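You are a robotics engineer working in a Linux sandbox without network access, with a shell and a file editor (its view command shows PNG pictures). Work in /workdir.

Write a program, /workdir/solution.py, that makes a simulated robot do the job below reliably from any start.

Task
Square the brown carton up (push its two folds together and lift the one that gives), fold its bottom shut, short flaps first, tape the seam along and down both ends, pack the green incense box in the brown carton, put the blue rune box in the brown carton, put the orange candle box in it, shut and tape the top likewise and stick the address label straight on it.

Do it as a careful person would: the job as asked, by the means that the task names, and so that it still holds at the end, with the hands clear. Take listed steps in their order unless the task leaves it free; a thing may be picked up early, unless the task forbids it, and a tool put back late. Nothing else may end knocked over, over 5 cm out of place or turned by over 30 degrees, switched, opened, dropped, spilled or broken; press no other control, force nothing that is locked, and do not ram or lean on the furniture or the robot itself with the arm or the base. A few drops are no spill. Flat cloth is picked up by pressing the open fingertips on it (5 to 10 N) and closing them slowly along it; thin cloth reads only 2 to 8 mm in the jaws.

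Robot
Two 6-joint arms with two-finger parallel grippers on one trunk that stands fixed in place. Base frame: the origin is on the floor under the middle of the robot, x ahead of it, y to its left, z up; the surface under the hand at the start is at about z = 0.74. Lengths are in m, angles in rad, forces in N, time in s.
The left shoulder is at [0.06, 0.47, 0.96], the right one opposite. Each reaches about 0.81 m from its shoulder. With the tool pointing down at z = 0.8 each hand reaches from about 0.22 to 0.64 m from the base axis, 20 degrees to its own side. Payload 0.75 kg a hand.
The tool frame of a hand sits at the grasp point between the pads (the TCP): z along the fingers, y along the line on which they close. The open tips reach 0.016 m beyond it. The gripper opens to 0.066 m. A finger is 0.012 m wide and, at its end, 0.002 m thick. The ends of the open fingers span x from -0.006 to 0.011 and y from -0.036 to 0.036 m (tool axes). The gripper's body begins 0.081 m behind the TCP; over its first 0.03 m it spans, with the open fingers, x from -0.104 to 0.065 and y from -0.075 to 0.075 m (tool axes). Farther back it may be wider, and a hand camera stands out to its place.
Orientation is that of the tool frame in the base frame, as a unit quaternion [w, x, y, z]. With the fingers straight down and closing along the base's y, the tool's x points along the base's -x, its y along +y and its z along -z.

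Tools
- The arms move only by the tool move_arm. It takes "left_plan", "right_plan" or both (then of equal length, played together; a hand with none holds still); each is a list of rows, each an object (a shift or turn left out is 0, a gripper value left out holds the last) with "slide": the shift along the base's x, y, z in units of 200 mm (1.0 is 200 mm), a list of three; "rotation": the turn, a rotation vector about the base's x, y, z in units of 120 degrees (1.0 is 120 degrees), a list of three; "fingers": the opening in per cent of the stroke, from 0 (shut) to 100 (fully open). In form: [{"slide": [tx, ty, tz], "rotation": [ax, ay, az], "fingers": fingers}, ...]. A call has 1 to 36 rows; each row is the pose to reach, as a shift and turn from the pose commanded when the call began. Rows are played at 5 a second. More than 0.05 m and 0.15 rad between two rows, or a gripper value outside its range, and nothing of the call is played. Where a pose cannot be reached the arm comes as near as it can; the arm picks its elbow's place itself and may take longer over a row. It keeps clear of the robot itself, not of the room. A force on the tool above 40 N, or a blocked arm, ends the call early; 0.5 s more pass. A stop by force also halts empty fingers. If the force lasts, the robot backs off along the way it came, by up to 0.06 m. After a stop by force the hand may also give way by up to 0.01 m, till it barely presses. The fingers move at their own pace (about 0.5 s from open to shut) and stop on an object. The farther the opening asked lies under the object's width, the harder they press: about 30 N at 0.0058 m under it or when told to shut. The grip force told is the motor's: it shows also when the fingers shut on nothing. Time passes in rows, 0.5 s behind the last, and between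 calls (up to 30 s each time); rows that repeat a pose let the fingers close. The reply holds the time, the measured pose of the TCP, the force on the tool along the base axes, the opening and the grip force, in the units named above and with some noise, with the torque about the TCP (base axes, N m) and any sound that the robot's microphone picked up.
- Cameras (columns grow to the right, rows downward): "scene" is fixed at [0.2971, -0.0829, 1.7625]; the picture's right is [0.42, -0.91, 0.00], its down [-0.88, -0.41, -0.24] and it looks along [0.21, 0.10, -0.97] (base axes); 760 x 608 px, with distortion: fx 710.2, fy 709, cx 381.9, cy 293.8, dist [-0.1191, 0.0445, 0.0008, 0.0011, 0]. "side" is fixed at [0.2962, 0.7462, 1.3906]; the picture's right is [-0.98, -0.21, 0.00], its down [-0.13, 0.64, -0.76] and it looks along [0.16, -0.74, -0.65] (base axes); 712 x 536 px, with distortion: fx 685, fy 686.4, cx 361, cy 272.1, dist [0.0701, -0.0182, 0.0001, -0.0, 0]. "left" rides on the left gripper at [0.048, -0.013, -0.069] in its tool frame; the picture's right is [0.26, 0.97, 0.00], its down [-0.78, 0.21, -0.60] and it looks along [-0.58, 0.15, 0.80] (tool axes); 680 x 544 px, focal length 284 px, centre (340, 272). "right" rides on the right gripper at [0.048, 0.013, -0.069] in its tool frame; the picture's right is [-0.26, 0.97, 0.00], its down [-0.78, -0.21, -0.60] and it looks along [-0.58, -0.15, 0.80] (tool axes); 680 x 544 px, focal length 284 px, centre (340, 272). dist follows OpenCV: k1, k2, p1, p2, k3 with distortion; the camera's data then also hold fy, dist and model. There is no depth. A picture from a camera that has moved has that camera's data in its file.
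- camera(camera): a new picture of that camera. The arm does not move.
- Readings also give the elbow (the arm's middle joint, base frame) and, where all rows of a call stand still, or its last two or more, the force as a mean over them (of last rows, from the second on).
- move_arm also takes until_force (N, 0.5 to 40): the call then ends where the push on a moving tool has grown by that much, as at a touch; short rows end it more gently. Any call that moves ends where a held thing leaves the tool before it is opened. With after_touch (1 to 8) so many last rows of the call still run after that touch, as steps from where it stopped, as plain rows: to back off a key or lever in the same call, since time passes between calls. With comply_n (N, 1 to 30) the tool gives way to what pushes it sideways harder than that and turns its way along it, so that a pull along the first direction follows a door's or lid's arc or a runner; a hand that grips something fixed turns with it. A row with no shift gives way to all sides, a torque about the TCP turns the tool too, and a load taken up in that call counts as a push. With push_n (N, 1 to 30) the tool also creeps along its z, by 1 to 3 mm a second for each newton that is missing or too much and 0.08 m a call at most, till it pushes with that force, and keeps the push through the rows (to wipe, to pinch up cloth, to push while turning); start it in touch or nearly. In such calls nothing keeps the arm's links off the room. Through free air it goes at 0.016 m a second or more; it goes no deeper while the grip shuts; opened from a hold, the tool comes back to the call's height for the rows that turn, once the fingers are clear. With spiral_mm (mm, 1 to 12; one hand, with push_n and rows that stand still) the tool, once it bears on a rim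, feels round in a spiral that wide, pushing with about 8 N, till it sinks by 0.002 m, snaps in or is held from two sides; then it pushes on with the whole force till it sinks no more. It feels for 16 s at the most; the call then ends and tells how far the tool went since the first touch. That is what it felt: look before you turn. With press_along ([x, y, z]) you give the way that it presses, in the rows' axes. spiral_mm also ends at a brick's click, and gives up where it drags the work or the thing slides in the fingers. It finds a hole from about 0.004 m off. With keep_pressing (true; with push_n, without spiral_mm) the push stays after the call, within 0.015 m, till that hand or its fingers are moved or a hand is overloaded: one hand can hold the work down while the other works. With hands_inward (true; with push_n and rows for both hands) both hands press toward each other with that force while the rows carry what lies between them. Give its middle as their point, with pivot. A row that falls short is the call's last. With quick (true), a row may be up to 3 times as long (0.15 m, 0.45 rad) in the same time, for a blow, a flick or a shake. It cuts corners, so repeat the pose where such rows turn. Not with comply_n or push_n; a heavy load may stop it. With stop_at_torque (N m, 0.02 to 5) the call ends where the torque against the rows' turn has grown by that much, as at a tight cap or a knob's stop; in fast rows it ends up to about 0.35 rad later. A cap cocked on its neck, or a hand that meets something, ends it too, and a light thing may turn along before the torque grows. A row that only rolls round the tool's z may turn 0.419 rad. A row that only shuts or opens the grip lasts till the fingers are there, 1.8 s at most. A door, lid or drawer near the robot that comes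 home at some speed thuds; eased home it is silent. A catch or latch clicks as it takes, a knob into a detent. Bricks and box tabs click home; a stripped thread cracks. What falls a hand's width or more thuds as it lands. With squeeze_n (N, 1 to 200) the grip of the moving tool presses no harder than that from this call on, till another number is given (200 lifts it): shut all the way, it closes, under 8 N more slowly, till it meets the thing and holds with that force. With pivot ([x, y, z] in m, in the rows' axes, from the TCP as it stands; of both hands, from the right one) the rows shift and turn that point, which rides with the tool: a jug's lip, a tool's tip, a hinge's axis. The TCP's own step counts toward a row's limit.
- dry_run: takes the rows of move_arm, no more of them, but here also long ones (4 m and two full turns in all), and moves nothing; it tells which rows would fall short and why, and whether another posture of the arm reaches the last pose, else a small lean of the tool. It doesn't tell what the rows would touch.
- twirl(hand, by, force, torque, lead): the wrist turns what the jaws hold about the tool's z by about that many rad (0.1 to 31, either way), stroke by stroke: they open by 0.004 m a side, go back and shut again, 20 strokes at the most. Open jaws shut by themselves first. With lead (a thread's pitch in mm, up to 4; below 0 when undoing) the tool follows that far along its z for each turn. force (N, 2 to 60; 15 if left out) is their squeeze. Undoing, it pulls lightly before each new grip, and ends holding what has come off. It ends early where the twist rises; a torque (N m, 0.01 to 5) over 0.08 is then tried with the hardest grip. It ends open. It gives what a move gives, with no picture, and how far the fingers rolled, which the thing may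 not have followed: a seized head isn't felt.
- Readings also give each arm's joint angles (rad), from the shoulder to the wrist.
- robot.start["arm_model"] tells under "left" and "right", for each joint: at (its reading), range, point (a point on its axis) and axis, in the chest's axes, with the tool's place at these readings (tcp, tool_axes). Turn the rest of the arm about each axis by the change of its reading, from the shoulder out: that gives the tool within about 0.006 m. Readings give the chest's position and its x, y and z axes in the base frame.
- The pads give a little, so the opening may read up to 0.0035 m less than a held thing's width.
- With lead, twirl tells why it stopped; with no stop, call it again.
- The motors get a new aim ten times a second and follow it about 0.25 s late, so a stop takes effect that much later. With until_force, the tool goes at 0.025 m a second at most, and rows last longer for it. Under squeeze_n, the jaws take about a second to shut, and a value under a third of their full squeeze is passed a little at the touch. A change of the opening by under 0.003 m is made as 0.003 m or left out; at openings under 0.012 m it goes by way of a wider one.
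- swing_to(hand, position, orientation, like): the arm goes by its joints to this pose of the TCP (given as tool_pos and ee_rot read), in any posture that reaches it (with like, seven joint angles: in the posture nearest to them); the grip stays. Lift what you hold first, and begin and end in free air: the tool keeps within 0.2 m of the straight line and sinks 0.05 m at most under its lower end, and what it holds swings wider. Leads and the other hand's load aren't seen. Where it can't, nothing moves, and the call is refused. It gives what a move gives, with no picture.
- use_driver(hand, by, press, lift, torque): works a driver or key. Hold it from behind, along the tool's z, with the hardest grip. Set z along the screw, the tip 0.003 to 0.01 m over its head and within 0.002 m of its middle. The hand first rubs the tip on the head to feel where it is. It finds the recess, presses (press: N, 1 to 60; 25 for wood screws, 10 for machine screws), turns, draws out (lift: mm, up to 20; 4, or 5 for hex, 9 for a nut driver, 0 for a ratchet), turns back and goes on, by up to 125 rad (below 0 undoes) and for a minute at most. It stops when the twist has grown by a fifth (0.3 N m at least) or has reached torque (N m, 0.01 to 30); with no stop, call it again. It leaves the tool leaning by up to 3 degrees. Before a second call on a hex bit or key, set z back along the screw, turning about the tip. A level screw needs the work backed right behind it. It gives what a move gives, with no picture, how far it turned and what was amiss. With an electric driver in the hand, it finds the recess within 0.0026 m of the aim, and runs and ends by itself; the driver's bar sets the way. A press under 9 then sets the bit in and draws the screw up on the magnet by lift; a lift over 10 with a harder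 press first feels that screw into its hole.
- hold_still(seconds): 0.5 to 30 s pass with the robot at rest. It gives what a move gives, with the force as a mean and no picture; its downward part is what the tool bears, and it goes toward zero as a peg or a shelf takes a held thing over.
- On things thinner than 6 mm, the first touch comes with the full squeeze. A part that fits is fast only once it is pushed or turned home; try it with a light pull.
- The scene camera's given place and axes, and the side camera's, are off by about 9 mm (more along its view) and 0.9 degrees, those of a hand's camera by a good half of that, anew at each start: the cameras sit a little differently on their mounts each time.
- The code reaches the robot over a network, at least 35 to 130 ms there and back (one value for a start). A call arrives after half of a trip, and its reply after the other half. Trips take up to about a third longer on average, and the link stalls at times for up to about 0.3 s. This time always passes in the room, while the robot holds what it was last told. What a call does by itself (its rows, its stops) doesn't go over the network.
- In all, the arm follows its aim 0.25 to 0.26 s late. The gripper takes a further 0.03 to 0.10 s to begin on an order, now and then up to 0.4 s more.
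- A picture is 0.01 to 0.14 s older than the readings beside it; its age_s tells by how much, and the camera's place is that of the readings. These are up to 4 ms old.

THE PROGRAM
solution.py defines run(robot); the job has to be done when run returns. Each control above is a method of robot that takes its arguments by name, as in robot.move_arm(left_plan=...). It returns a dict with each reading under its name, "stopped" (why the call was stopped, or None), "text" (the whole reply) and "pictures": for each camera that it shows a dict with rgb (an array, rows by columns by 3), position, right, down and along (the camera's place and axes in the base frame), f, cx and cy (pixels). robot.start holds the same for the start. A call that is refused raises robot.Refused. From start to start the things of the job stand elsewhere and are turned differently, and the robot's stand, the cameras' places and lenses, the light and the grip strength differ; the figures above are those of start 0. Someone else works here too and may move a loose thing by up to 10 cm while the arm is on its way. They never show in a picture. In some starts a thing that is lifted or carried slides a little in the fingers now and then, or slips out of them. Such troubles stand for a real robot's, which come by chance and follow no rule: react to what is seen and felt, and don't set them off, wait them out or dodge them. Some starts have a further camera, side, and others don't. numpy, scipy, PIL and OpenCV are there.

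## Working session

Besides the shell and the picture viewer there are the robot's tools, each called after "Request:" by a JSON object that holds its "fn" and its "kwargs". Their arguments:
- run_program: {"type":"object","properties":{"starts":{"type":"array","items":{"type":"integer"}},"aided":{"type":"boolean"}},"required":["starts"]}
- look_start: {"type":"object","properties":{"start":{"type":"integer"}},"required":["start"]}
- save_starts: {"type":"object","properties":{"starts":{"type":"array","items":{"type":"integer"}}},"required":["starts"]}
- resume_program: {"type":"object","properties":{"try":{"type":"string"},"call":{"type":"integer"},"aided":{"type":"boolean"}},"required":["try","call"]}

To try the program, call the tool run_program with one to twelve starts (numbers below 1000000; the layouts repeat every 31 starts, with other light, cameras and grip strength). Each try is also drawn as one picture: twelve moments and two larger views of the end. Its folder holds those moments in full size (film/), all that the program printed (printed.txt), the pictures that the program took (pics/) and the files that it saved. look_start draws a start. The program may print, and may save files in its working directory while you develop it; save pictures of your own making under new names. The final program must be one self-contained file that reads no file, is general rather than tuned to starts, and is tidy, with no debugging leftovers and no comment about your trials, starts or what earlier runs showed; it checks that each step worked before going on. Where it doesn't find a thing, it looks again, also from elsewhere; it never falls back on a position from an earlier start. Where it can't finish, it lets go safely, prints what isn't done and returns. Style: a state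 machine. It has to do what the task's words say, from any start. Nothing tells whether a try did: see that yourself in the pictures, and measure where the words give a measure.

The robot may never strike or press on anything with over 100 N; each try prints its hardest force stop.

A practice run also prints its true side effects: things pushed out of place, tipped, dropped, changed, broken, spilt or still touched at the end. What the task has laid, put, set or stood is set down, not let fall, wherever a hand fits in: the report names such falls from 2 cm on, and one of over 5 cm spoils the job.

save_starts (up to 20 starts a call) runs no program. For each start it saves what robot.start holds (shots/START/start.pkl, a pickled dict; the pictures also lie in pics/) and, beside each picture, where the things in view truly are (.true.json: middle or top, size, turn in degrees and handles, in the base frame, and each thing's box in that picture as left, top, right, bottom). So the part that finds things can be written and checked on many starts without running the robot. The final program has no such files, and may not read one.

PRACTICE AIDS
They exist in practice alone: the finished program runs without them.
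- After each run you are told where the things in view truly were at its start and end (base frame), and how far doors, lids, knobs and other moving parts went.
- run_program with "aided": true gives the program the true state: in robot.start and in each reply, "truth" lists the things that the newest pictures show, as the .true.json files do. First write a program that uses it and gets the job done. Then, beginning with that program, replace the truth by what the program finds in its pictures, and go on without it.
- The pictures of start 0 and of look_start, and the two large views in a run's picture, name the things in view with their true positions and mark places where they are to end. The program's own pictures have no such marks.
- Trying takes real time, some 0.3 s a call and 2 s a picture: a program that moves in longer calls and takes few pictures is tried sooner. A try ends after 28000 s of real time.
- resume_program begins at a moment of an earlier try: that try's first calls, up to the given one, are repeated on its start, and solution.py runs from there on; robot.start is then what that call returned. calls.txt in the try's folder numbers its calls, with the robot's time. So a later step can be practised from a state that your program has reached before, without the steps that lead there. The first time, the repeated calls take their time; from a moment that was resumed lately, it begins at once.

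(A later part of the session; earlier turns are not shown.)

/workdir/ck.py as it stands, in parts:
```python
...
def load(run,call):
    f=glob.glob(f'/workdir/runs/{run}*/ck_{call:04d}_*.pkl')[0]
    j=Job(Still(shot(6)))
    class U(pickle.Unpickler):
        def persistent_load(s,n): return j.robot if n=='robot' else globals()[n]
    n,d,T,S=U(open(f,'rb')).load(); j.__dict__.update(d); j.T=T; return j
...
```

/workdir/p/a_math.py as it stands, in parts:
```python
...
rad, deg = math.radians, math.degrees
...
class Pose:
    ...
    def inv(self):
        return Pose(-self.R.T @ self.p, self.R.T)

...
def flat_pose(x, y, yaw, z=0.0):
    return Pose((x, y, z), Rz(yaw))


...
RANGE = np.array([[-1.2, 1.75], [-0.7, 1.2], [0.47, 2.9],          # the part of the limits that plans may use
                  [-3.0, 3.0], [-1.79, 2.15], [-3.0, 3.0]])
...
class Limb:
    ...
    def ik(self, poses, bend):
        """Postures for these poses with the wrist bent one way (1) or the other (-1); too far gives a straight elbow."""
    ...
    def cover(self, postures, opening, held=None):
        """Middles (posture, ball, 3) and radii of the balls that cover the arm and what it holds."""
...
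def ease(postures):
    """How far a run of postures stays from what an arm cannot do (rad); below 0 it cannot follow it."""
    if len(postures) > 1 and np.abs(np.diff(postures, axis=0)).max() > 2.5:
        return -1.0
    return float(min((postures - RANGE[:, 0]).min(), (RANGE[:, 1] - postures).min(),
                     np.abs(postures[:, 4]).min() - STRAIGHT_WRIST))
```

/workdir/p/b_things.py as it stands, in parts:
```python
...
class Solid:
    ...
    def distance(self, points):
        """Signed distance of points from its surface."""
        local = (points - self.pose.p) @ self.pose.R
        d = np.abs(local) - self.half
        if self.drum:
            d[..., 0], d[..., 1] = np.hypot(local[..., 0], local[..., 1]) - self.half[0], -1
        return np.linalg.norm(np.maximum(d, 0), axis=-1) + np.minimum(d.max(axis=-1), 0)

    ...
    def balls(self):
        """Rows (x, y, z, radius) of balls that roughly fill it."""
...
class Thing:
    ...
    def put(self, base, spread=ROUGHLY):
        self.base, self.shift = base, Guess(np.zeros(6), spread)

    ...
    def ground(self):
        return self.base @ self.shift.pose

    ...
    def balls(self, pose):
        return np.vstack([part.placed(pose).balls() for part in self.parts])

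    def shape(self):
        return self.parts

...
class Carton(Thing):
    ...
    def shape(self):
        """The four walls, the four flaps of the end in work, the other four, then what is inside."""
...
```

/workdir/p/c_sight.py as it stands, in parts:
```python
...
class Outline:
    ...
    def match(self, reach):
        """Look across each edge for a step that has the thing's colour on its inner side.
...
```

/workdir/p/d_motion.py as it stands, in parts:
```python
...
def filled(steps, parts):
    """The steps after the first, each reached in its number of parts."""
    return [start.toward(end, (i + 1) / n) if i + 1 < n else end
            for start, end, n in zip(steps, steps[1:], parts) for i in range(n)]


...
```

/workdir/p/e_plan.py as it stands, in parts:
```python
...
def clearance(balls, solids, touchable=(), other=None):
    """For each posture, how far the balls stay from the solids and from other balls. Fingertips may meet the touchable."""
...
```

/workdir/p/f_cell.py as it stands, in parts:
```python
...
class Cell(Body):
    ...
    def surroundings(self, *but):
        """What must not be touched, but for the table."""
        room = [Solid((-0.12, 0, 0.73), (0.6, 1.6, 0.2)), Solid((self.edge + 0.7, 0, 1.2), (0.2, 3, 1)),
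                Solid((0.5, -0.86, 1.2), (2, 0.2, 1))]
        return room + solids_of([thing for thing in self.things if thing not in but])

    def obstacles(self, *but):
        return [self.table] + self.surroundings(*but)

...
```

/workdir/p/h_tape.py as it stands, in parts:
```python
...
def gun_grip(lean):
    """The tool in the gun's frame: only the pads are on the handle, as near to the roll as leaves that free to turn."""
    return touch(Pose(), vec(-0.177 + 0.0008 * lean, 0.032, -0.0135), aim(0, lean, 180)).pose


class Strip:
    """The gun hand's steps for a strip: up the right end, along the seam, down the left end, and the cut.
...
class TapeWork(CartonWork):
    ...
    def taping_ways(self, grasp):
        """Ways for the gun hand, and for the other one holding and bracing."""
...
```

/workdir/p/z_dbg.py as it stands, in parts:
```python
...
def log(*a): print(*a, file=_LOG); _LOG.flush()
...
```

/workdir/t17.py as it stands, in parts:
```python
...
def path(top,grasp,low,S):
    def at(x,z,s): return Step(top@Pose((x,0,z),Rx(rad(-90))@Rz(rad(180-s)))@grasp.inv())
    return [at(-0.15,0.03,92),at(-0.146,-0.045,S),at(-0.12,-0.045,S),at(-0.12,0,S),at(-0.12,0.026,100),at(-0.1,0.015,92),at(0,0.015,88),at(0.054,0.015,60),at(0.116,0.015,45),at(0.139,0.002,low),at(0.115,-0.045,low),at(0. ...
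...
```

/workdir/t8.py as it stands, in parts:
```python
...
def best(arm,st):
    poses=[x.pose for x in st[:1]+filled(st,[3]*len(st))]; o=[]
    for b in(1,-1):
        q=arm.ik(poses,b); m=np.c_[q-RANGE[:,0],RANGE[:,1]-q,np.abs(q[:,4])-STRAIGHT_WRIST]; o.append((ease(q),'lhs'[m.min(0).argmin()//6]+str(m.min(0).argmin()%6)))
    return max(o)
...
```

```bash
cd /workdir && cat p/e_plan.py && sed -n 1,140p p/f_cell.py
```

```text
# ------------------------------------------------------------------ planning

ROOMY = 0.04            # clearances count up to this


def clearance(balls, solids, touchable=(), other=None):
    """For each posture, how far the balls stay from the solids and from other balls. Fingertips may meet the touchable."""
    middles, radii = balls
    room = np.full(middles.shape[:2], ROOMY)
    for solid, first in [(solid, 0) for solid in solids] + [(solid, FINGERTIPS) for solid in touchable]:
        extent = np.abs(solid.pose.R) @ solid.half + ROOMY
        near = (np.abs(middles - solid.pose.p) < extent + radii[:, None]).all(-1)
        near[:, :first] = False
        if near.any():
            room[near] = np.minimum(room[near], solid.distance(middles[near]) - radii[np.nonzero(near)[1]])
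    room = room.min(1)
    if other is not None:
        for i, theirs in enumerate(np.broadcast_to(other[0], (len(middles),) + other[0].shape[1:])):
            room[i] = min(room[i], (cdist(middles[i], theirs) - radii[:, None] - other[1]).min())
    return room


def swept(balls):
    """The balls of many postures as those of one."""
    return balls[0].reshape(1, -1, 3), np.tile(balls[1], len(balls[0]))


class Way:
    """A way of doing a tool path: what made it and with which option, its steps and postures, and how well it goes."""

    def __init__(self, make, option, price, steps, postures):
        self.make, self.option, self.price, self.steps, self.postures = make, option, price, steps, postures
        self.ease, self.room, self.merit = ease(postures), 1.0, 0.0     # room is the share of the clearance that is enough

    def anew(self):
        """Its steps for where the things are now known to be."""
        return self.make(*self.option)


def best_way(arm, make, options, room, cost=None, least=0.002, enough=0.015, bends=(1, -1)):
    """Among the tool paths make(*option), the best that the arm can follow with room(postures) to spare; else None.

    Of two that both go with ease, the one of less cost(*option) wins.
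    """
    best = None
    for price, option in sorted(((cost(*option) if cost else 0, option) for option in options), key=lambda pair: pair[0]):
        if best and best.merit > 0.19 - price:
            break
        steps = make(*option)
        if any(norm(step.pose @ (-Z * HAND_LENGTH) - arm.shoulder) > UPPER_ARM + FOREARM for step in steps):
            continue
        poses = [step.pose for step in steps[:1] + filled(steps, [3] * len(steps))]
        for bend in bends:
            way = Way(make, option, price, steps, arm.ik(poses, bend))
            way.merit = min(way.ease, 0.2) - price - 0.004 * np.abs(way.postures[0] - arm.goal).sum()
            if way.ease > 0 and (best is None or way.merit > best.merit):
                spare = room(way.postures).min()
                way.room, way.merit = spare / enough, way.merit - 25 * max(0, enough - spare)
                if spare > least and (best is None or way.merit > best.merit):
                    best = way
    return best


def merit(plan, *arguments):
    """How well the way or ways that this plan gives go, up to 1; -1 if there are none."""
    try:
        ways = plan(*arguments)
    except Trouble:
        return -1.0
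    ways = [ways] if isinstance(ways, Way) else ways.values()
    return min(min(way.ease / 0.15, way.room, 1.0) for way in ways) * (1 - max(way.price for way in ways))


def best_of(options, value, cost):
    """The option whose value, which is 1 at most, less its cost is greatest; and that value."""
    best = (-np.inf, None, -1.0)
    for option in sorted(options, key=lambda option: cost(*option)):
        if best[0] > 1 - cost(*option):
            break
        worth = value(*option)
        best = max(best, (worth - cost(*option), option, worth), key=lambda entry: entry[0])
    return best[1:]


def route(arm, goal, solids, other, opening, detours):
    """Postures, ending at the goal, between which the joints can turn evenly without meeting anything.

    The detours, each a list of postures, are tried first. The longer the search lasts, the less room will do.
    """
    start, random, caution = arm.goal, np.random.default_rng(0), 1.0
    opening = max(arm.width, opening or 0)

    def room(postures):
        return clearance(arm.balls(postures, opening), solids, (), other)

    ends = np.array([start, goal])
    tight = room(ends)
    tight = np.minimum(tight * 0.7, tight - 0.002)

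    def free(a, b):
        postures = np.linspace(a, b, 2 + int((np.abs(b - a) * (14, 14, 11, 5, 6, 3)).sum() * 2))
        need = (tight + 0.03 * np.abs(postures[:, None] - ends).sum(-1)).min(1)
        return (room(postures) > np.minimum(need, np.minimum(need, 0.02) * caution)).all()

    def shortened(postures):
        """The postures after the first, less those that can be left out."""
        if len(postures) < 2:
            return []
        reach = next(i for i in range(len(postures) - 1, 0, -1) if i == 1 or free(postures[0], postures[i]))
        return [postures[reach]] + shortened(postures[reach:])

    def leap(q, towards, wild):
        return (q + (towards - q) * random.uniform(0, 0.5) * random.integers(0, 2, 6)
                - vec(0, 0.6, 0, 0, 0, 0) * random.uniform(0.1, 1) + random.normal(0, wild, 6) * (0.3, 0.2, 0.4, 1, 0.7, 1))

    def retreat(q):
        pose = arm.fk(q).backed(random.uniform(0, 0.06)).moved(random.uniform((-0.02, -0.02, 0), (0.02, 0.02, 0.08)))
        return arm.ik([pose], np.sign(q[4]))[0]

    for vias in detours:
        if all(free(a, b) for a, b in zip([start] + vias, vias + [goal])):
            return vias + [goal]
    trees = [[[start]], [[goal]]]           # for each end, the chains of postures that lead away from it
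    for attempt in range(600):
        caution, hard = np.interp(attempt, (80, 400), (1, 0.35)), attempt > 40
        for end, near, far in ((0, *trees), (1, *trees[::-1])):
            chain = near[random.integers(len(near)) if hard and attempt % 2 else 0]
            via = retreat(chain[-1]) if hard and attempt % 3 == 0 else leap(chain[-1], ends[1 - end], min(1, 0.15 + attempt / 120))
            via = np.clip(via, RANGE[:, 0], RANGE[:, 1])
            if not free(chain[-1], via):
                continue
            near.append(chain + [via])
            for partner in far[:1] + sorted(far[1:], key=lambda chain: np.abs(chain[-1] - via).sum())[:2]:
                if free(via, partner[-1]):
                    return shortened((near[-1] + partner[::-1])[::1 - 2 * end])
    raise NoWay(f"no free way for the {arm.hand} arm")


# ------------------------------------------------------------------ the workplace

REST = vec(1.1, -0.45, 2.2, 0, 1.1, 0)
STUDIES = ((-10, 30, 0), (-20, 0, 0), (-50, 0, 0), (-50, 10, 90), (-50, 30, 0), (-50, 10, -90), (-80, 35, 0), (-90, 0, 0))
SURE = 0.6              # from this agreement on a thing counts as seen


def around(*axes):
    """All combinations of these values; the first of each axis is the one liked best."""
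    return list(itertools.product(*axes))


def strays(best, weights):
    """A cost for options that grows with their distance from the best one."""
    return lambda *option: float(np.abs(np.subtract(option, best)) @ weights)


class Cell(Body):
    """The robot among its things: it finds them, keeps track of them and moves between them."""

    def __init__(self, robot):
        super().__init__(robot)
        self.carton, self.gun, self.feeder, self.leaflet = Carton(), make_gun(), make_feeder(), make_leaflet()
        self.boxes, self.label = [Box(name) for name in BOXES], make_label()
        self.trays = [make_tray("order board", 0.19, 0.26), make_tray("tape gun board", 0.27, 0.34)]
        self.things = []                # those that stand at a known place
        self.edge = 0.2                 # of the table, towards the robot

    # -------------------------------------------------------------- getting about

    @property
    def table(self):
        return Solid((self.edge + 0.5, 0, TABLE - 0.05), (1, 3, 0.1))

    def surroundings(self, *but):
        """What must not be touched, but for the table."""
        room = [Solid((-0.12, 0, 0.73), (0.6, 1.6, 0.2)), Solid((self.edge + 0.7, 0, 1.2), (0.2, 3, 1)),
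                Solid((0.5, -0.86, 1.2), (2, 0.2, 1))]
        return room + solids_of([thing for thing in self.things if thing not in but])

    def obstacles(self, *but):
        return [self.table] + self.surroundings(*but)

    def room_for(self, solid, places, *but):
        """How far the edges of a solid, taken to each of these places, stay from the surroundings."""
        points = np.vstack([place @ solid.pose @ solid.edges(0.02)[0] for place in places])
        return min(other.distance(points).min() for other in self.surroundings(*but))

    def travel(self, arm, posture, opening=None, detours=([],)):
        postures = route(arm, posture, self.obstacles(), self.other(arm).balls(), opening, detours)
        self.pass_through(arm, postures, opening)

    def rest(self, *arms):
        for arm in arms or self.arms:
            if not arm.thing and np.abs(arm.goal - REST).max() > 0.01:
                self.travel(arm, REST)

    def room(self, arm, opening=0.0, touching=(), moving=(), other=None):
        """The clearance of postures, where fingertips may meet the table and some things, and others move along."""
        solids, touchable = self.surroundings(*touching, *moving), [self.table] + solids_of(touching)
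        return lambda postures: clearance(arm.balls(postures, opening), solids, touchable, other)

    def plan(self, arm, make, options, cost=None, least=0.002, enough=0.015, bends=(1, -1), **around_it):
        way = best_way(arm, make, options, self.room(arm, **around_it), cost, least, enough, bends)
        if way is None:
            raise NoWay(f"the {arm.hand} arm has no way to do this")
        return way

    def plan_both(self, make, options, cost=None, **around_it):
        """Ways for the two arms that run together; make takes the arm first."""
        found, other = {}, None
        for arm in self.arms:
            found[arm] = self.plan(arm, partial(make, arm), options, cost, other=other, **around_it)
            other = arm.balls(found[arm].postures, around_it.get("opening", 0.0))
        return found

    def approach(self, ways, opening):
        """Take arms to the starts of their ways."""
        for arm, way in ways.items():
            self.travel(arm, way.postures[0], opening)
        self.settle(*ways)

    def come_to(self, thing, ways, opening):
        """Approach a thing, make sure that it is still there and give each arm's steps for where exactly it is."""
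        self.approach(ways, opening)
        self.confirm(thing, *(() if thing is self.carton else ways))
        return {arm: way.anew() for arm, way in ways.items()}

    def withdraw(self, arm):
        """Draw the fingers back from whatever they are at, as far as the arm can follow."""
        here, solids = Step(arm.aim), self.obstacles()
        for back, up in ((0.05, 0.04), (0.06, 0), (0.03, 0.02), (0, 0.05)):
            end = here.backed(back).moved(Z * up)
            postures = arm.ik([step.pose for step in filled([here, end], [6])], np.sign(arm.goal[4]))
            room = clearance(arm.balls(postures), solids, (), self.other(arm).balls())
            if ease(np.vstack([arm.goal, postures])) > -0.1 and room[-1] >= min(room[0], 0.01):
                return self.follow({arm: [end]}, 0.01)

    # -------------------------------------------------------------- looking

    def glance(self, arm, target, distance, heading, lean, roll=0):
        """A picture from a hand's camera with the target just over the fingers, taken from about these angles."""
        ahead = arm.camera.mount @ (Rx(rad(20)) @ Z * distance)

        def pose(turn, tilt, farther):
            axes = aim((heading + turn) * arm.side, lean + tilt, roll * arm.side)
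            return [Step(Pose(target - axes @ ahead, axes)).backed(farther)]

        solids, other = self.obstacles(), self.other(arm).balls()
        way = best_way(arm, pose, around((0, -15, 15, -30, 30), (0, 10, -10, 20, 35), (0, 0.05)),
                       lambda postures: clearance(arm.balls(postures, STROKE), solids, (), other),
                       strays((0, 0, 0), (0.004, 0.006, 2)), least=0.02, enough=0.03)
        if way is None or arm.thing:
            return []
        self.travel(arm, way.postures[0], STROKE)
        return [self.picture(arm.camera)]

    def visit(self, arm, point, distance=0.26):
        """A picture of a place from the side of the arm's shoulder."""
        towards = point - arm.shoulder
        return self.glance(arm, point, distance, deg(math.atan2(towards[1], towards[0])) * arm.side, 10)

    def arm_for(self, thing):
        return self.left if thing.centre[1] > 0 else self.right

    def track(self, thing, views, spread=ROUGHLY, reaches=(12, 6, 3, 2)):
        """Correct a thing's pose from where it is thought to be; tells how well the pictures then agree."""
        thing.put(thing.ground, spread)
        fit([thing], views, self.things, reaches)
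        return agreement(thing, views, self.things)

    def search(self, thing, views, near, reach, yaws=None, refine=None):
        """Look for a thing by its colours within reach of a point; tells how well the best find agrees."""
        yaws = ramp(0, thing.symmetry, rad(8)) if yaws is None else yaws
        finds = []
        beneath = [] if thing is self.carton else self.trays + [self.carton] * (thing in self.boxes)
        others = [other for other in self.things if other not in beneath]
        for score, ground in candidates(thing, views[0], near, reach, yaws, solids_of(others, thing), self.edge):
```

```bash
cd /workdir && sed -n 140,320p p/f_cell.py; cat ck.py core.py
```

```text
        for score, ground in candidates(thing, views[0], near, reach, yaws, solids_of(others, thing), self.edge):
            thing.put(ground)
            share = (refine or self.track)(thing, views)
            finds.append((share + score, share * (score > 0.1), thing.ground, [g.value.copy() for g in thing.guesses()[1:]]))
        _, share, ground, values = max(finds, key=lambda find: find[0])
        thing.put(ground)
        for guess, value in zip(thing.guesses()[1:], values):
            guess.value = value
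        return share

    def find(self, thing, view, near=(0.5, 0), reach=0.7, yaws=None):
        """Find a thing in the scene camera's view, else from the hands, and count it among the known ones."""
        found = self.search(thing, [view], near, reach, yaws) > SURE
        for x, y in around((0.5, 0.35, 0.65), (0.4, -0.45, 0.05, -0.65)):
            if not found and max(abs(x - near[0]), abs(y - near[1])) < reach + 0.2:
                views = self.visit(self.left if y > 0 else self.right, vec(x, y, TABLE), 0.36)
                found = bool(views) and self.search(thing, views, (x, y), 0.2, yaws) > SURE
        if not found:
            raise Trouble(f"the {thing.name} is not to be seen")
        if thing not in self.things:
            self.things.append(thing)

    def seat(self, thing):
        """Let a thing that has got to a new place rest on the table, unless a board may be under it."""
        foot = vec(*thing.centre[:2], TABLE)
        if thing is not self.feeder and all(tray in self.things and tray.solids()[0].distance(foot) > 0.001
                                            for tray in self.trays):
            thing.put(flat_pose(*thing.ground.p[:2], thing.ground.yaw, TABLE - TRAY))

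    def spot(self, thing):
        """Make sure where a thing is, from the scene camera and from a hand; gives the views."""
        def is_there(view):
            return thing in self.things and agreement(thing, [view], self.things, reach=5) > SURE

        view = self.picture(self.scene)
        if not is_there(view):
            self.rest()
            view = self.picture(self.scene)
        if not is_there(view):
            self.find(thing, view)
            self.seat(thing)
        views = self.visit(self.arm_for(thing), thing.centre) or [view]
        if self.track(thing, views, CLOSELY, (8, 4, 2)) < SURE * 0.7:
            raise Trouble(f"the {thing.name} is not where it was")
        return views

    def confirm(self, thing, *arms):
        """A last look before touching a thing: follow it by millimetres, but give up if it has been moved.

        It is taken from these arms' hands, else from the scene camera and both hands.
        """
        views = [self.picture(camera) for camera in [arm.camera for arm in arms] or [self.scene] + [arm.camera for arm in self.arms]]
        before, centre = thing.ground, thing.centre
        share = self.track(thing, views, CLOSELY, (8, 4, 2))
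        here, moved = thing.ground, share < SURE * 0.7 or norm(thing.centre - centre) > 0.012
        if not moved and (arms or share < 0.7):
            elsewhere = self.search(thing, views, centre, 0.11, here.yaw + np.radians(np.r_[-24:25:8]))
            moved = elsewhere > share + 0.05 and norm(thing.centre - centre) > 0.018
        thing.put(before if moved else here)
        if moved:
            raise Trouble(f"the {thing.name} is not where it was")

    def orient_flat_carton(self, view):
        """Lying flat it has the same outline either way round; the slots between its flaps tell which it is."""
        carton, depths = self.carton, []
        grounds = [carton.ground, carton.ground @ flat_pose(-WIDTH, 0, math.pi)]
        across = np.array([[(LENGTH / 2 - WIDTH + x, y, TABLE + 0.011) for y in np.r_[-0.115:-0.06:8j, 0.06:0.115:8j]]
                           for x in np.r_[-0.012:0.012:25j]])
        for ground in grounds:
            light = View.sample(view.light, view.project(ground @ across)).mean(1)
            depths.append(light.min() / np.median(light))
        carton.put(grounds[int(np.argmin(depths))])

    def survey(self):
        """Find everything, and learn from many views of it how the arms and cameras are off."""
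        self.things = []
        view = self.picture(self.scene)
        self.edge = table_edge(view)
        if self.search(self.leaflet, [view], (self.edge + 0.47, 0), 0.15, np.radians(np.r_[-36:37:6])) > SURE / 2:
            self.things.append(self.leaflet)
        for thing in self.boxes + [self.feeder, self.gun]:
            self.find(thing, view)
        for tray, thing in zip(self.trays, (self.feeder, self.gun)):
            if self.search(tray, [view], thing.centre, 0.13) > SURE / 2:
                self.things.append(tray)
        self.find(self.carton, view, (0.45, 0), 0.25)
        self.orient_flat_carton(view)

        marks, tours = [self.carton, self.feeder] + self.boxes, []
        for arm in self.arms:
            tour = [v for angles in STUDIES for v in self.glance(arm, self.carton.centre + Y * arm.side * 0.05, 0.29, *angles)]
            tour += [v for thing in marks[1:] + [self.gun] if self.arm_for(thing) is arm for v in self.visit(arm, thing.centre)]
            tours.append(tour)
            self.rest(arm)
        later = self.picture(self.scene)
        for thing in marks + [self.gun]:
            if agreement(thing, [later], self.things) < agreement(thing, [view], self.things) - 0.25:
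                raise Trouble(f"the {thing.name} has been moved")
        self.calibrate([view], tours, marks)

    def calibrate(self, views, tours, marks):
        for tour in tours:
            for count, reaches in ((1, (45, 30, 18, 10, 6)), (2, (15, 8)), (4, (15, 8, 5)), (len(tour), (12, 6))):
                fit(marks, views + tour[:count], self.things, reaches, calibrate=True)
            views = views + tour
        fit([thing for thing in self.things if thing not in marks], views, self.things, (30, 15, 6))
        fit(self.things, views, self.things, (8, 4, 2.5, 2), calibrate=True)
        self.edge = table_edge(views[0])
        if min(np.median([agreement(self.carton, [view], self.things) for view in tour]) for tour in tours) < SURE:
            for guess in {guess for view in views for guess in view.guesses()}:
                guess.value[:] = 0
            raise Trouble("the hands' pictures do not fit together")

    # -------------------------------------------------------------- the carton

    def scan(self, views, index, values, parts):
        """Set one of the carton's angles to the value at which the edges of these parts show best."""
        form = self.carton.form

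        def score(value):
            form.value[index] = value
            return showing(self.carton, views, self.things, parts) - 4 * abs(value - form.expected[index]) / form.spread[index]

        form.value[index] = max(values, key=score)

    def read_carton(self, carton, views):
        """Fit the carton's pose and those of its angles that are in doubt."""
        form = carton.form
        form.value = form.expected.copy()
        self.track(carton, views, ROUGHLY, (24, 14, 8))
        for index in np.flatnonzero(form.spread > 5):
            values = np.arange(-96, 131, 4.0) if index else np.arange(2, 111, 4.0)
            values = values[np.abs(values - form.expected[index]) <= 3 * form.spread[index]]
            self.scan(views, index, values, [3 + index] if index else None)
        return self.track(carton, views, ROUGHLY, (8, 5, 3, 2))

    def look_round(self):
        """Pictures of the carton from above and from both sides."""
        views = [view for arm in self.arms for view in self.glance(arm, self.carton.middle.p + Z * 0.03, 0.38, -75, 38)]
        return [self.picture(self.scene)] + views

    def locate(self, views, **angles):
        """Find the carton in pictures, of its angles these being in doubt; tells how well the pictures then agree."""
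        carton = self.carton
        carton.expect(**angles)
        expected, ground = carton.guise, carton.ground
        share = self.read_carton(carton, views)
        if share < 0.72:
            kept = carton.ground, carton.form.value.copy()
            carton.form.value = carton.form.expected.copy()
            carton.put(ground)
            yaws = ground.yaw + np.radians(np.r_[-80:81:8])
            found = self.search(carton, views, carton.centre, 0.16, yaws, self.read_carton)
            if found < share:
                carton.put(kept[0])
                carton.form.value = kept[1]
            share = max(share, found)
        if share < SURE:
            carton.guise, carton.form.value = expected, carton.form.expected.copy()
        carton.expect()
        return share

    def watch(self, **angles):
        """Look at the carton after working on it."""
        views = self.look_round()
        if self.locate(views, **angles) < SURE:
            raise Trouble("the carton is not as expected")
        return views

    def reread(self, guises):
        """Look at the carton when it may be in any of these guises, or near to one."""
        carton, views, finds = self.carton, self.look_round(), []
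        for guise in guises:
            carton.guise = guise
            finds.append((self.locate(views, **carton.doubts()), carton.guise))
        share, carton.guise = max(finds, key=lambda find: find[0])
        if share < SURE:
            raise Trouble("the carton is not to be made out")
        if carton.skew < 10:
            self.orient_flat_carton(views[0])
"""load a checkpoint offline"""
exec(open('/workdir/core.py').read())
import io,__main__
def load(run,call):
    f=glob.glob(f'/workdir/runs/{run}*/ck_{call:04d}_*.pkl')[0]
    j=Job(Still(shot(6)))
    class U(pickle.Unpickler):
        def persistent_load(s,n): return j.robot if n=='robot' else globals()[n]
    n,d,T,S=U(open(f,'rb')).load(); j.__dict__.update(d); j.T=T; return j
def views_of(j,run,calls):
    """the pictures of these calls as views, with j's calibration"""
    d=glob.glob(f'/workdir/runs/{run}*')[0]; start,rec=pickle.load(open(d+'/rec.pkl','rb')); out=[]
    files=[f for f in sorted(glob.glob(d+'/pics/*.png'),key=lambda f:int(f.split('/')[-1].split('_')[0])) if '/000_' not in f]
    base=min(int(os.path.basename(f)[3:7]) for f in glob.glob(d+'/ck_*.pkl')); n=sum(r[0]=='camera' and bool(r[2]) for r in rec); files=files[len(files)-n:]; k=0
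    if 'left_tool_pos' in start:
        for a in j.arms: a.take(start)
    for i,(name,cam,r) in enumerate(rec[:max(calls)-base]):
        if 'left_tool_pos' in r:
            for a in j.arms: a.take(r)
        if name=='camera' and r:
            if base+i+1 in calls: v=View({'scene':j.scene,'side':Camera('side'),'left':j.left.camera,'right':j.right.camera}[cam],pic(files[k]),j.arms); v.truth={t['name']:t for t in r.get('truth',[])}; v.file=files[k]; out.append(v)
            k+=1
    return out
"""offline loader of the program's parts"""
import glob,json,pickle,sys,os,time
for _f in sorted(glob.glob('/workdir/p/[a-y]_*.py')): exec(compile(open(_f).read(),_f,'exec'))
from mosaic import mosaic
np.set_printoptions(precision=4, suppress=True, linewidth=170)
class Still:
    class Refused(Exception): pass
    def __init__(s,start): s.start=start
def shot(n): return pickle.load(open(f'/workdir/shots/{n}/start.pkl','rb'))
def truth(s):
    th={}
    for f in glob.glob(f'/workdir/shots/{s}/pics/*.true.json'):
        for t in json.load(open(f))['things']: th[t['name']]=t
    return th
def draw(view,things,scale=1,reach=2,others=None):
    im=np.clip(view.rgb[...,::-1],0,255); im=(255*(im/255.)**0.8).astype('u1').copy()
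    im=cv2.resize(im,None,fx=scale,fy=scale,interpolation=cv2.INTER_CUBIC)
    for t in things:
        o=Outline(view,t,solids_of(others or things,t)).match(reach)
        for p,c,r in zip(o.pixels,o.clarity,o.rim):
            cv2.circle(im,tuple(np.int32((p+0.5)*scale*8-4)),8,((0,255,0) if r else (255,255,0)) if c>0.5 else (0,0,255),-1,shift=3)
    return im
def pic(f):
    d=json.load(open(f[:-4]+'.json')); d['rgb']=cv2.imread(f)[...,::-1].copy()
    for k in('position','right','down','along','dist'):
        if k in d: d[k]=np.array(d[k],float)
    return d
def replay(d,cls=None,upto=10**9):
    start,rec=pickle.load(open(d+'/rec.pkl','rb'))[:2]; start=dict(start,pictures={c:pic(f'{d}/pics/000_{c}.png') for c in('left','right','scene')})
    b=(cls or Cell)(Still(start)); views=[]; files=[f for f in sorted(glob.glob(d+'/pics/*.png'),key=lambda f:int(f.split('/')[-1].split('_')[0])) if '/000_' not in f]; T={t['name']:t for t in start.get('truth',[])}
    for i,(name,cam,r) in enumerate(rec[:upto]):
        if 'left_tool_pos' in r:
            for a in b.arms: a.take(r)
        if name=='camera':
            views.append(View({'scene':b.scene,'left':b.left.camera,'right':b.right.camera}[cam],pic(files[len(views)]),b.arms)); views[-1].call=i+1; views[-1].truth={t['name']:t for t in r.get('truth',[])}
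        for t in r.get('truth',[]): T.setdefault(t['name'],t)
    return b,views,T
def tground(t,turn=0): return flat_pose(t['centre'][0],t['centre'][1],rad(t['yaw']+turn))
DATA=['runs/063_start6']+sorted(glob.glob('runs/064_*'))
def log(*a): pass
def mm(v): return '(' + ','.join('%.0f' % (x * 1e3) for x in v) + ')'
def st(a): return ''
```

```bash
cd /workdir && export OMP_NUM_THREADS=1 OPENBLAS_NUM_THREADS=1 && sed -n 95,240p p/a_math.py && cat > t61.py <<'E'
exec(open('/workdir/ck.py').read())
j=load('116_start230',668); r=j.right; c=j.carton; print('edge',j.edge,c.ground.p,deg(c.ground.yaw))
held, solids = j.gun.balls(r.grasp), j.obstacles(c, j.gun)
for st_ in (141,147):
  for low in (2,10,14,17,20,23,27):
    steps=Strip(c.top,r.grasp,st_,low).steps(); poses=[s.pose for s in steps[:1]+filled(steps,[3]*len(steps))]
    for b in (1,-1):
        q=r.ik(poses,b); e=ease(q)
        if e>-0.3:
            room=clearance(r.cover(q,0.02,held),solids); i=room.argmin(); m=np.minimum(q-RANGE[:,0],RANGE[:,1]-q)
            print(st_,low,b,'ease %.3f'%e,'room %.4f at %d/%d'%(room.min(),i,len(q)),'end room %.4f'%room[-16:].min(),'margins',m.min(0),m.argmin(0))
E
python3 t61.py
```

```text
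        self.p = np.array(p, float)
        self.R = np.eye(3) if R is None else R

    def __matmul__(self, other):
        if isinstance(other, Pose):
            return Pose(self.p + self.R @ other.p, self.R @ other.R)
        return np.asarray(other, float) @ self.R.T + self.p

    def inv(self):
        return Pose(-self.R.T @ self.p, self.R.T)

    def moved(self, shift):
        return Pose(self.p + shift, self.R)

    def backed(self, distance):
        return self.moved(-self.R[:, 2] * distance)

    def toward(self, other, t):
        return Pose(self.p + (other.p - self.p) * t, rv(lg(other.R @ self.R.T) * t) @ self.R)

    def gap(self, other):
        return norm(other.p - self.p), norm(lg(other.R @ self.R.T))

    @property
    def yaw(self):
        return math.atan2(self.R[1, 0], self.R[0, 0])


def flat_pose(x, y, yaw, z=0.0):
    return Pose((x, y, z), Rz(yaw))


def aim(heading, lean, roll=0.0):
    """Tool axes (angles in degrees): fingers down, leant so that they point towards the heading."""
    return Rz(rad(heading)) @ Ry(rad(180 - lean)) @ Rz(rad(roll))


class Guess:
    """Numbers to be estimated: what is expected, how far off that may be (0: fixed) and the best value so far."""

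    def __init__(self, expected, spread):
        self.expected, self.spread = np.array(expected, float), np.array(spread, float)
        self.value = self.expected.copy()

    @property
    def pose(self):
        return Pose(self.value[:3], rv(self.value[3:]))


# ------------------------------------------------------------------ arm model

UPPER_ARM, FOREARM, HAND_LENGTH, ELBOW_BEND = 0.30594, 0.3, 0.1997, 0.1974
LIMITS = np.array([[-3.054, 3.054], [-1.815, 1.2217], [0.035, 3.107],
                   [-3.054, 3.054], [-1.8326, 2.199], [-3.054, 3.054]])
RANGE = np.array([[-1.2, 1.75], [-0.7, 1.2], [0.47, 2.9],          # the part of the limits that plans may use
                  [-3.0, 3.0], [-1.79, 2.15], [-3.0, 3.0]])
STRAIGHT_WRIST = 0.2                                                # tool paths keep the wrist bent by more than this
STIFFNESS = vec(78, 340, 320, 48, 110, 25)
STROKE = 0.066
TIP, FORE_CORNER, REAR_CORNER = vec(0.003, 0, 0.016), vec(-0.003, 0, 0.016), vec(0.0095, 0, 0.016)

# The hand as balls (x, y, z, radius; tool frame). A finger's y counts from its pad.
FINGER_BALLS = np.array([(x, r, z, r) for z, r, across in (
    (13.5, 2.5, (-1, 7)), (5, 3.5, (-3.5, 9)), (-5, 5, (-6, 10)), (-17, 7.5, (-8, 11)), (-33, 10.5, (-11, 12)),
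    (-52, 14, (-14, 14)), (-72, 15, (-8, 8))) for x in across]) / 1000
HAND_BALLS = np.array([(0, y, -97, 18) for y in (-60, -30, 0, 30, 60)] + [
    (53, 0, -83, 17), (32, 0, -97, 12), (-82, 0, -118, 28), (-45, 0, -118, 18), (0, 0, -125, 32), (0, 0, -162, 31),
    (0, 0, -200, 37)]) / 1000
FINGERTIPS = 20         # so many of an arm's first balls make up the fingers' free ends


class Limb:
    """The geometry of the left arm (side 1) or the right one (side -1)."""

    def __init__(self, side):
        self.side, self.mounting = side, Guess(np.zeros(3), (0.004, 0.0025, 0.0025))

    @property
    def shoulder(self):
        return vec(0.06, 0.47 * self.side, 0.96) + self.mounting.value

    def chain(self, q):
        """For one posture or many: the tool's pose, the elbow, the wrist and the joints' axes."""
        m = -self.side
        R = Rz(m * q[..., 0]) @ Ry(q[..., 1] + ELBOW_BEND)
        elbow, pitch = self.shoulder + R[..., 2] * UPPER_ARM, R[..., 1]
        R = R @ Ry(q[..., 2] - ELBOW_BEND)
        wrist, fore = elbow + R[..., 2] * FOREARM, R[..., 2]
        R = R @ Rz(m * q[..., 3])
        nod = R[..., 1]
        R = R @ Ry(q[..., 4]) @ Rz(m * q[..., 5])
        return Pose(wrist + R[..., 2] * HAND_LENGTH, R), elbow, wrist, (m * Z, pitch, pitch, m * fore, nod, m * R[..., 2])

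    def fk(self, q):
        return self.chain(q)[0]

    def jacobian(self, q):
        tool, elbow, wrist, axes = self.chain(q)
        points = np.array([self.shoulder] * 2 + [elbow] + [wrist] * 3)
        return tool, np.vstack([np.cross(axes, tool.p - points).T, np.transpose(axes)])

    def ik(self, poses, bend):
        """Postures for these poses with the wrist bent one way (1) or the other (-1); too far gives a straight elbow."""
        m, R = -self.side, np.array([pose.R for pose in poses])
        w = np.array([pose.p for pose in poses]) - R[..., 2] * HAND_LENGTH - self.shoulder
        c = ((w * w).sum(-1) - UPPER_ARM ** 2 - FOREARM ** 2) / (2 * UPPER_ARM * FOREARM)
        waist, elbow = np.arctan2(w[:, 1], w[:, 0]), np.arccos(np.clip(c, -1, 1))
        lift = (np.arctan2(np.hypot(w[:, 0], w[:, 1]), w[:, 2])
                - np.arctan2(FOREARM * np.sin(elbow), UPPER_ARM + FOREARM * np.cos(elbow)))
        M = bend * np.swapaxes(Rz(waist) @ Ry(lift + elbow), 1, 2) @ R
        return np.column_stack([m * waist, lift - ELBOW_BEND, elbow + ELBOW_BEND - np.maximum(c - 1, 0),
                                m * np.arctan2(M[:, 1, 2], M[:, 0, 2]), bend * np.arccos(np.clip(bend * M[:, 2, 2], -1, 1)),
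                                m * np.arctan2(M[:, 2, 1], -M[:, 2, 0])])

    def sag_and_friction(self, q):
        """How far a joint's command has to lead its reading: against gravity, and against friction."""
        tool, elbow, wrist, axes = self.chain(q)
        base, along = self.shoulder, tool.R[:, 2]
        links = [(0.8, base + (elbow - base) * 0.7), (0.32, elbow + (wrist - elbow) * 0.35),
                 (0.41, elbow + (wrist - elbow) * 0.8), (0.1, wrist + along * 0.04),
                 (0.55, wrist + along * 0.1 - tool.R[:, 0] * 0.01)]
        torque, mass, moment = np.zeros(6), 0.0, np.zeros(3)
        for j, pivot in zip(range(5, 0, -1), (wrist, wrist, wrist, elbow, base)):
            mass, moment = mass + links[j - 1][0], moment + links[j - 1][0] * links[j - 1][1]
            lever = moment - mass * pivot
            torque[j] = 9.81 * (lever[0] * axes[j][1] - lever[1] * axes[j][0])
        sag = vec(0, -1.85, 0.9, 0, -1.0, 0) - vec(0, 2.85, 2.9, 16, 7, 0) * torque
        return sag * 1e-3, vec(4.9, 4.0 + 1.2 * abs(torque[1]), 8.5, 4.3, 3.2, 7.5) * 1e-3

    def cover(self, postures, opening, held=None):
        """Middles (posture, ball, 3) and radii of the balls that cover the arm and what it holds."""
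        fingers = [(FINGER_BALLS + vec(0, opening / 2, 0, 0)) * vec(1, side, 1, 1) for side in (1, -1)]
        own = np.vstack([np.stack(fingers, 1).reshape(-1, 4), HAND_BALLS] + ([] if held is None else [held]))
        tool, elbow, wrist, _ = self.chain(postures)
        links = [wrist + (elbow - wrist) * t for t in np.linspace(0.15, 1, 7)]
        links += [elbow + (self.shoulder - elbow) * t for t in (0.2, 0.4, 0.6)]
        middles = np.concatenate([tool.p[:, None] + own[:, :3] @ np.swapaxes(tool.R, 1, 2), np.stack(links, 1)], 1)
        return middles, np.r_[own[:, 3], 0.04, 0.04, 0.034, 0.03, 0.03, 0.035, 0.05, 0.05, 0.05, 0.05]


def ease(postures):
    """How far a run of postures stays from what an arm cannot do (rad); below 0 it cannot follow it."""
    if len(postures) > 1 and np.abs(np.diff(postures, axis=0)).max() > 2.5:
        return -1.0
    return float(min((postures - RANGE[:, 0]).min(), (RANGE[:, 1] - postures).min(),
                     np.abs(postures[:, 4]).min() - STRAIGHT_WRIST))
edge 0.29 [ 0.4571 -0.0682  0.    ] 123.03022321932532
141 2 -1 ease 0.020 room -0.0288 at 63/73 end room -0.0288 margins [0.3068 0.0199 0.498  1.9704 0.587  0.5675] [57 63 57 57  9 57]
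141 10 -1 ease 0.046 room -0.0070 at 63/73 end room -0.0070 margins [0.3074 0.0458 0.507  1.9733 0.587  0.5895] [57 57 57 57  9 57]
141 14 -1 ease 0.066 room 0.0035 at 63/73 end room 0.0035 margins [0.309  0.0656 0.5245 1.9791 0.587  0.6314] [57 57 57 57  9 57]
141 17 -1 ease 0.092 room 0.0047 at 57/73 end room 0.0047 margins [0.3115 0.0918 0.5482 1.9871 0.587  0.6867] [57 57 57 57  9 57]
141 20 -1 ease 0.118 room 0.0044 at 57/73 end room 0.0044 margins [0.3145 0.1182 0.5728 1.9956 0.587  0.7428] [57 57 57 57  9 57]
141 23 -1 ease 0.145 room 0.0067 at 57/73 end room 0.0067 margins [0.3181 0.1448 0.5982 2.0045 0.587  0.7995] [57 57 57 57  9 57]
141 27 -1 ease 0.181 room 0.0144 at 57/73 end room 0.0144 margins [0.3237 0.1806 0.6332 2.017  0.587  0.8761] [57 57 57 57  9 57]
147 2 -1 ease 0.020 room -0.0288 at 63/73 end room -0.0288 margins [0.3068 0.0199 0.498  1.9704 0.578  0.5675] [57 63 57 57  9 57]
147 10 -1 ease 0.046 room -0.0070 at 63/73 end room -0.0070 margins [0.3074 0.0458 0.507  1.9733 0.578  0.5895] [57 57 57 57  9 57]
147 14 -1 ease 0.066 room 0.0035 at 63/73 end room 0.0035 margins [0.309  0.0656 0.5245 1.9791 0.578  0.6314] [57 57 57 57  9 57]
147 17 -1 ease 0.092 room 0.0047 at 57/73 end room 0.0047 margins [0.3115 0.0918 0.5482 1.9871 0.578  0.6867] [57 57 57 57  9 57]
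147 20 -1 ease 0.118 room 0.0044 at 57/73 end room 0.0044 margins [0.3145 0.1182 0.5728 1.9956 0.578  0.7428] [57 57 57 57  9 57]
147 23 -1 ease 0.145 room 0.0052 at 12/73 end room 0.0067 margins [0.3181 0.1448 0.5982 2.0045 0.578  0.7995] [57 57 57 57  9 57]
147 27 -1 ease 0.181 room 0.0052 at 12/73 end room 0.0144 margins [0.3237 0.1806 0.6332 2.017  0.578  0.8761] [57 57 57 57  9 57]
```

```bash
cd /workdir && export OMP_NUM_THREADS=1 OPENBLAS_NUM_THREADS=1 && cat > t61.py <<'E'
exec(open('/workdir/ck.py').read())
import re
def why(r,q,held,solids):
    mid,rad_=r.cover(q,0.02,held); best=[]
    for k,s in enumerate(solids):
        d=s.distance(mid.reshape(-1,3)).reshape(mid.shape[:2])-rad_; i,b=np.unravel_index(d.argmin(),d.shape); best.append((round(d.min(),4),k,i,b-mid.shape[1]))
    return sorted(best)[:2]
for run in sorted(glob.glob('runs/113_*')):
  run=os.path.basename(run); L=[l.split() for l in open(f'runs/{run}/log.txt') if re.match(r'\d+ INSPECT_TAPE',l)]
  if len(L)<2: continue
  j=load(run,int(L[-1][0])); r=j.right; c=j.carton
  st_,rec=pickle.load(open(f'runs/{run}/rec.pkl','rb')); F=max(x[2].get('right_finger_force',0) for x in rec)
  print(run,'edge %.3f'%j.edge,c.ground.p[:2],'%.0f'%deg(c.ground.yaw),'F',F,'chosen',j.taping_ways(r.grasp)['tape'].option)
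  held, solids = j.gun.balls(r.grasp), j.obstacles(c, j.gun)
  for low in (10,14,17,20,23):
    steps=Strip(c.top,r.grasp,141,low).steps(); poses=[s.pose for s in steps[:1]+filled(steps,[3]*len(steps))]
    q=r.ik(poses,-1); print('   ',low,'ease %.3f'%ease(q),[tuple(map(float,w)) for w in why(r,q[50:],held,solids)])
E
python3 t61.py
```

```text
113_start219 edge 0.290 [ 0.4551 -0.0656] 124 F 32.8 chosen (141, 20)
    10 ease 0.124 [(-0.0144, 1.0, 13.0, -167.0), (0.045, 0.0, 14.0, -139.0)]
    14 ease 0.140 [(-0.0057, 1.0, 13.0, -167.0), (0.0451, 0.0, 13.0, -139.0)]
    17 ease 0.161 [(0.0006, 1.0, 13.0, -167.0), (0.0451, 0.0, 14.0, -139.0)]
    20 ease 0.182 [(0.0066, 1.0, 13.0, -167.0), (0.0451, 0.0, 13.0, -139.0)]
    23 ease 0.204 [(0.0071, 1.0, 7.0, -174.0), (0.0451, 0.0, 13.0, -139.0)]
113_start228 edge 0.335 [ 0.4469 -0.0759] 124 F 25.8 chosen (147, 27)
    10 ease 0.104 [(-0.011, 1.0, 13.0, -167.0), (0.045, 0.0, 16.0, -139.0)]
    14 ease 0.122 [(-0.01, 1.0, 7.0, -174.0), (0.045, 0.0, 13.0, -139.0)]
    17 ease 0.147 [(-0.0107, 1.0, 7.0, -174.0), (0.045, 0.0, 16.0, -139.0)]
    20 ease 0.172 [(-0.0111, 1.0, 7.0, -174.0), (0.045, 0.0, 15.0, -139.0)]
    23 ease 0.198 [(-0.0085, 1.0, 7.0, -174.0), (0.045, 0.0, 16.0, -139.0)]
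113_start230 edge 0.290 [ 0.4597 -0.0737] 123 F 22.8 chosen (147, 17)
    10 ease 0.057 [(-0.0069, 1.0, 13.0, -167.0), (0.045, 0.0, 14.0, -139.0)]
    14 ease 0.077 [(0.0038, 1.0, 13.0, -167.0), (0.045, 0.0, 17.0, -139.0)]
    17 ease 0.103 [(0.0055, 1.0, 7.0, -174.0), (0.045, 0.0, 17.0, -139.0)]
    20 ease 0.130 [(0.0052, 1.0, 7.0, -174.0), (0.045, 0.0, 17.0, -139.0)]
    23 ease 0.157 [(0.0075, 1.0, 7.0, -174.0), (0.045, 0.0, 17.0, -139.0)]
113_start231 edge 0.245 [ 0.454  -0.0683] 122 F 34.0 chosen (147, 20)
    10 ease 0.077 [(-0.0134, 1.0, 13.0, -167.0), (0.045, 0.0, 15.0, -139.0)]
    14 ease 0.094 [(-0.0042, 1.0, 13.0, -167.0), (0.045, 0.0, 13.0, -139.0)]
    17 ease 0.117 [(0.0024, 1.0, 13.0, -167.0), (0.045, 0.0, 16.0, -139.0)]
    20 ease 0.140 [(0.0089, 1.0, 13.0, -167.0), (0.045, 0.0, 16.0, -139.0)]
    23 ease 0.163 [(0.0108, 1.0, 7.0, -174.0), (0.045, 0.0, 16.0, -139.0)]
113_start233 edge 0.200 [ 0.4565 -0.0675] 125 F 33.7 chosen (147, 27)
    10 ease 0.118 [(-0.0147, 1.0, 13.0, -167.0), (0.0394, 0.0, 13.0, -174.0)]
    14 ease 0.135 [(-0.0055, 1.0, 13.0, -167.0), (0.045, 0.0, 19.0, -138.0)]
    17 ease 0.157 [(0.0012, 1.0, 13.0, -167.0), (0.045, 0.0, 19.0, -138.0)]
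    20 ease 0.179 [(0.0027, 1.0, 7.0, -174.0), (0.045, 0.0, 19.0, -138.0)]
    23 ease 0.202 [(0.003, 1.0, 7.0, -174.0), (0.045, 0.0, 19.0, -138.0)]
```

View /workdir/runs/116_start230/film.png

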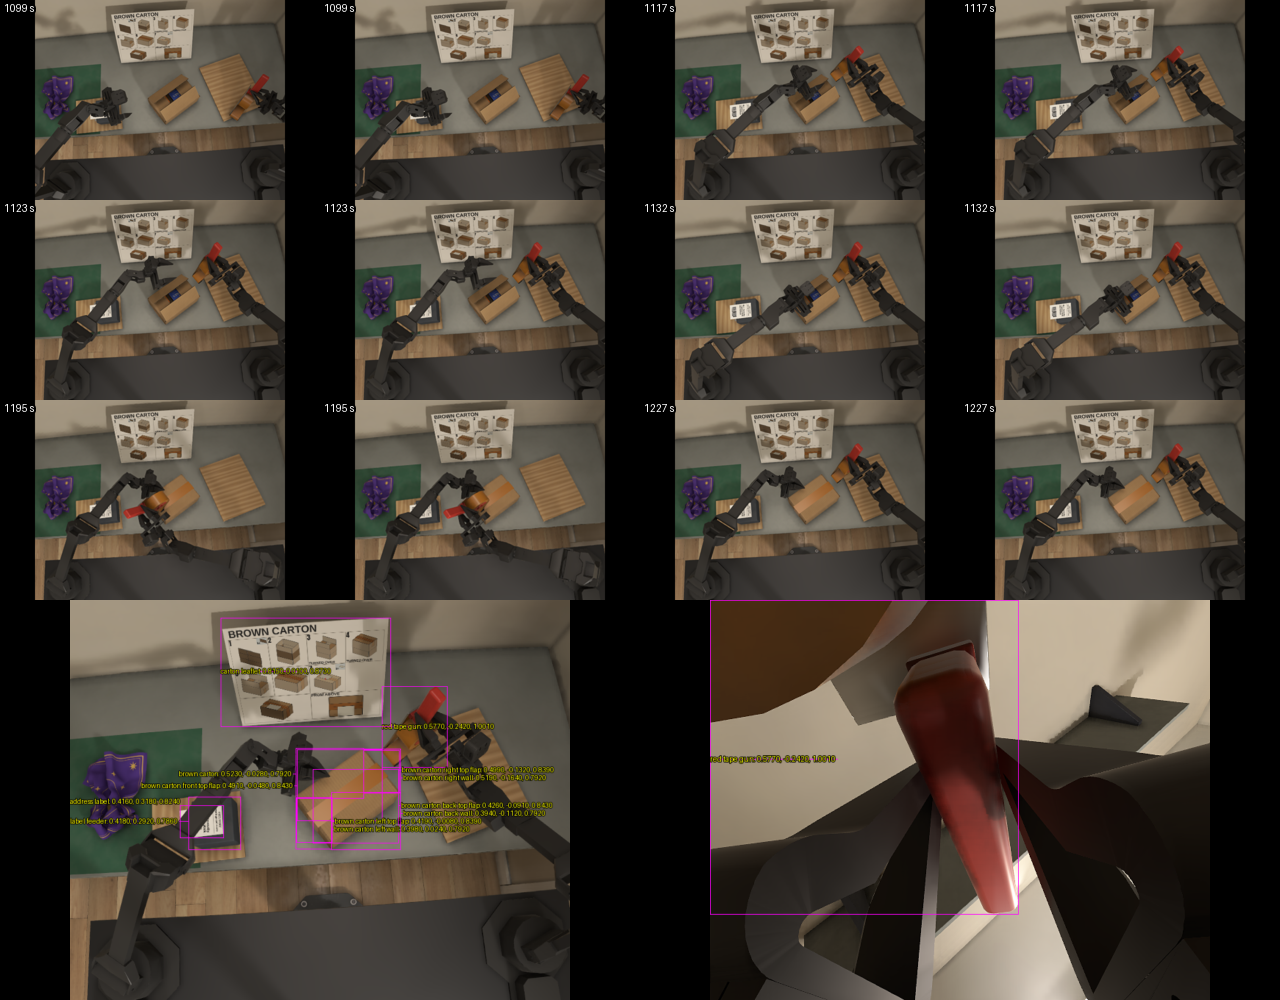

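```bash
cd /workdir && export OMP_NUM_THREADS=1 OPENBLAS_NUM_THREADS=1 && sed -n '/def place_for/,/^    def [a-z_]*(self.*:$/p' p/g_carton.py | head -40 && cat > t62.py <<'E'
exec(open('/workdir/ck.py').read())
j=load('116_start230',668); r=j.right; c=j.carton; G=gun_grip(-15).inv()
for G,name in((G,'nominal'),(r.grasp,'held')):
 held=j.gun.balls(G); solids=[j.table]+j.surroundings(c,j.gun)
 print(name)
 for yaw in (108,116,124,132,140):
  for x in (0.455,0.48,0.505,0.53):
    line=[]
    for y in (-0.15,-0.11,-0.07,-0.03,0.01):
        c.put(flat_pose(x,y,rad(yaw),c.ground.p[2])); out='  -  '
        for low in (-4,2,6,10,14,17,20,23,27):
            steps=Strip(c.top,G,144,low).steps(); poses=[s.pose for s in steps[:1]+filled(steps,[3]*len(steps))]
            q=r.ik(poses,-1); e=ease(q)
            if e>0.03 and clearance(r.cover(q[48:],0.02,held),solids).min()>0.004:
                out='%2d/%2d'%(low,min(99,e*100))+('!' if clearance(r.cover(q[:48],0.02,held),solids).min()<0 else ' '); break
        line.append(out.ljust(6))
    print(yaw,x,' '.join(line))
E
python3 t62.py
```

```text
    def place_for(self, plan, options, place, cost):
        """None if the plan goes well where the carton stands, else the best place to turn it to first."""
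        def value(*option):
            worth = self.merit_at(place(*option), plan)
            return min(worth, merit(self.turning_ways, place(*option)) + 0.3) if worth > 0 else worth

        here = merit(plan)
        if here > 0.6:
            return None
        best, worth = best_of(options, value, cost)
        return None if here > max(0, worth - 0.3) else place(*best)

    def tipping_ways(self, end):
nominal
108 0.455 20/15  27/ 5    -      -      -   
108 0.48 10/ 6    -      -      -      -   
108 0.505  6/ 3    -      -      -      -   
108 0.53 17/ 4    -      -      -      -   
116 0.455 20/27  20/16  23/ 4    -      -   
116 0.48 17/24  17/12  27/ 5    -      -   
116 0.505 10/18  10/ 6    -      -      -   
116 0.53  2/11   6/ 3    -      -      -   
124 0.455 20/37  20/29  20/18  20/ 4    -   
124 0.48 20/34  20/28  20/17  23/ 4    -   
124 0.505 17/29  17/24  17/13  27/ 5    -   
124 0.53  2/22   2/13   6/ 5    -      -   
132 0.455   -      -      -      -      -   
132 0.48 20/24  20/24  20/24  20/19  20/ 5 
132 0.505 20/18  20/18  20/18  20/16  20/ 3 
132 0.53 14/11  14/11  14/11  14/ 9  27/ 5!
140 0.455   -      -      -      -      -   
140 0.48   -      -      -      -      -   
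140 0.505 20/ 4  20/ 4    -      -      -   
140 0.53   -      -      -      -      -   
held
108 0.455 17/ 6    -      -      -      -   
108 0.48 17/ 4    -      -      -      -   
108 0.505 20/ 3    -      -      -      -   
108 0.53 23/ 3    -      -      -      -   
116 0.455 17/21  17/ 9    -      -      -   
116 0.48 17/20  17/ 7    -      -      -   
116 0.505 14/16  17/ 4    -      -      -   
116 0.53  2/ 8  20/ 4    -      -      -   
124 0.455 27/34  27/32  27/20  27/ 4    -   
124 0.48 17/32  17/23  17/10    -      -   
124 0.505 14/27  14/19  14/ 6    -      -   
124 0.53 14/22  14/17  14/ 4    -      -   
132 0.455 27/27  27/28  27/27  27/23  27/ 8 
132 0.48 27/22  27/22  27/22  27/21  27/ 7 
132 0.505 17/15  17/16  17/15  17/12  27/ 5 
132 0.53 14/ 7  14/ 8  14/ 8  14/ 6    -   
140 0.455 27/15  27/16  27/15  27/13  27/11 
140 0.48 27/ 8  27/ 8  27/ 7  27/ 5    -   
140 0.505   -      -      -      -      -   
140 0.53   -      -      -      -      -   
```

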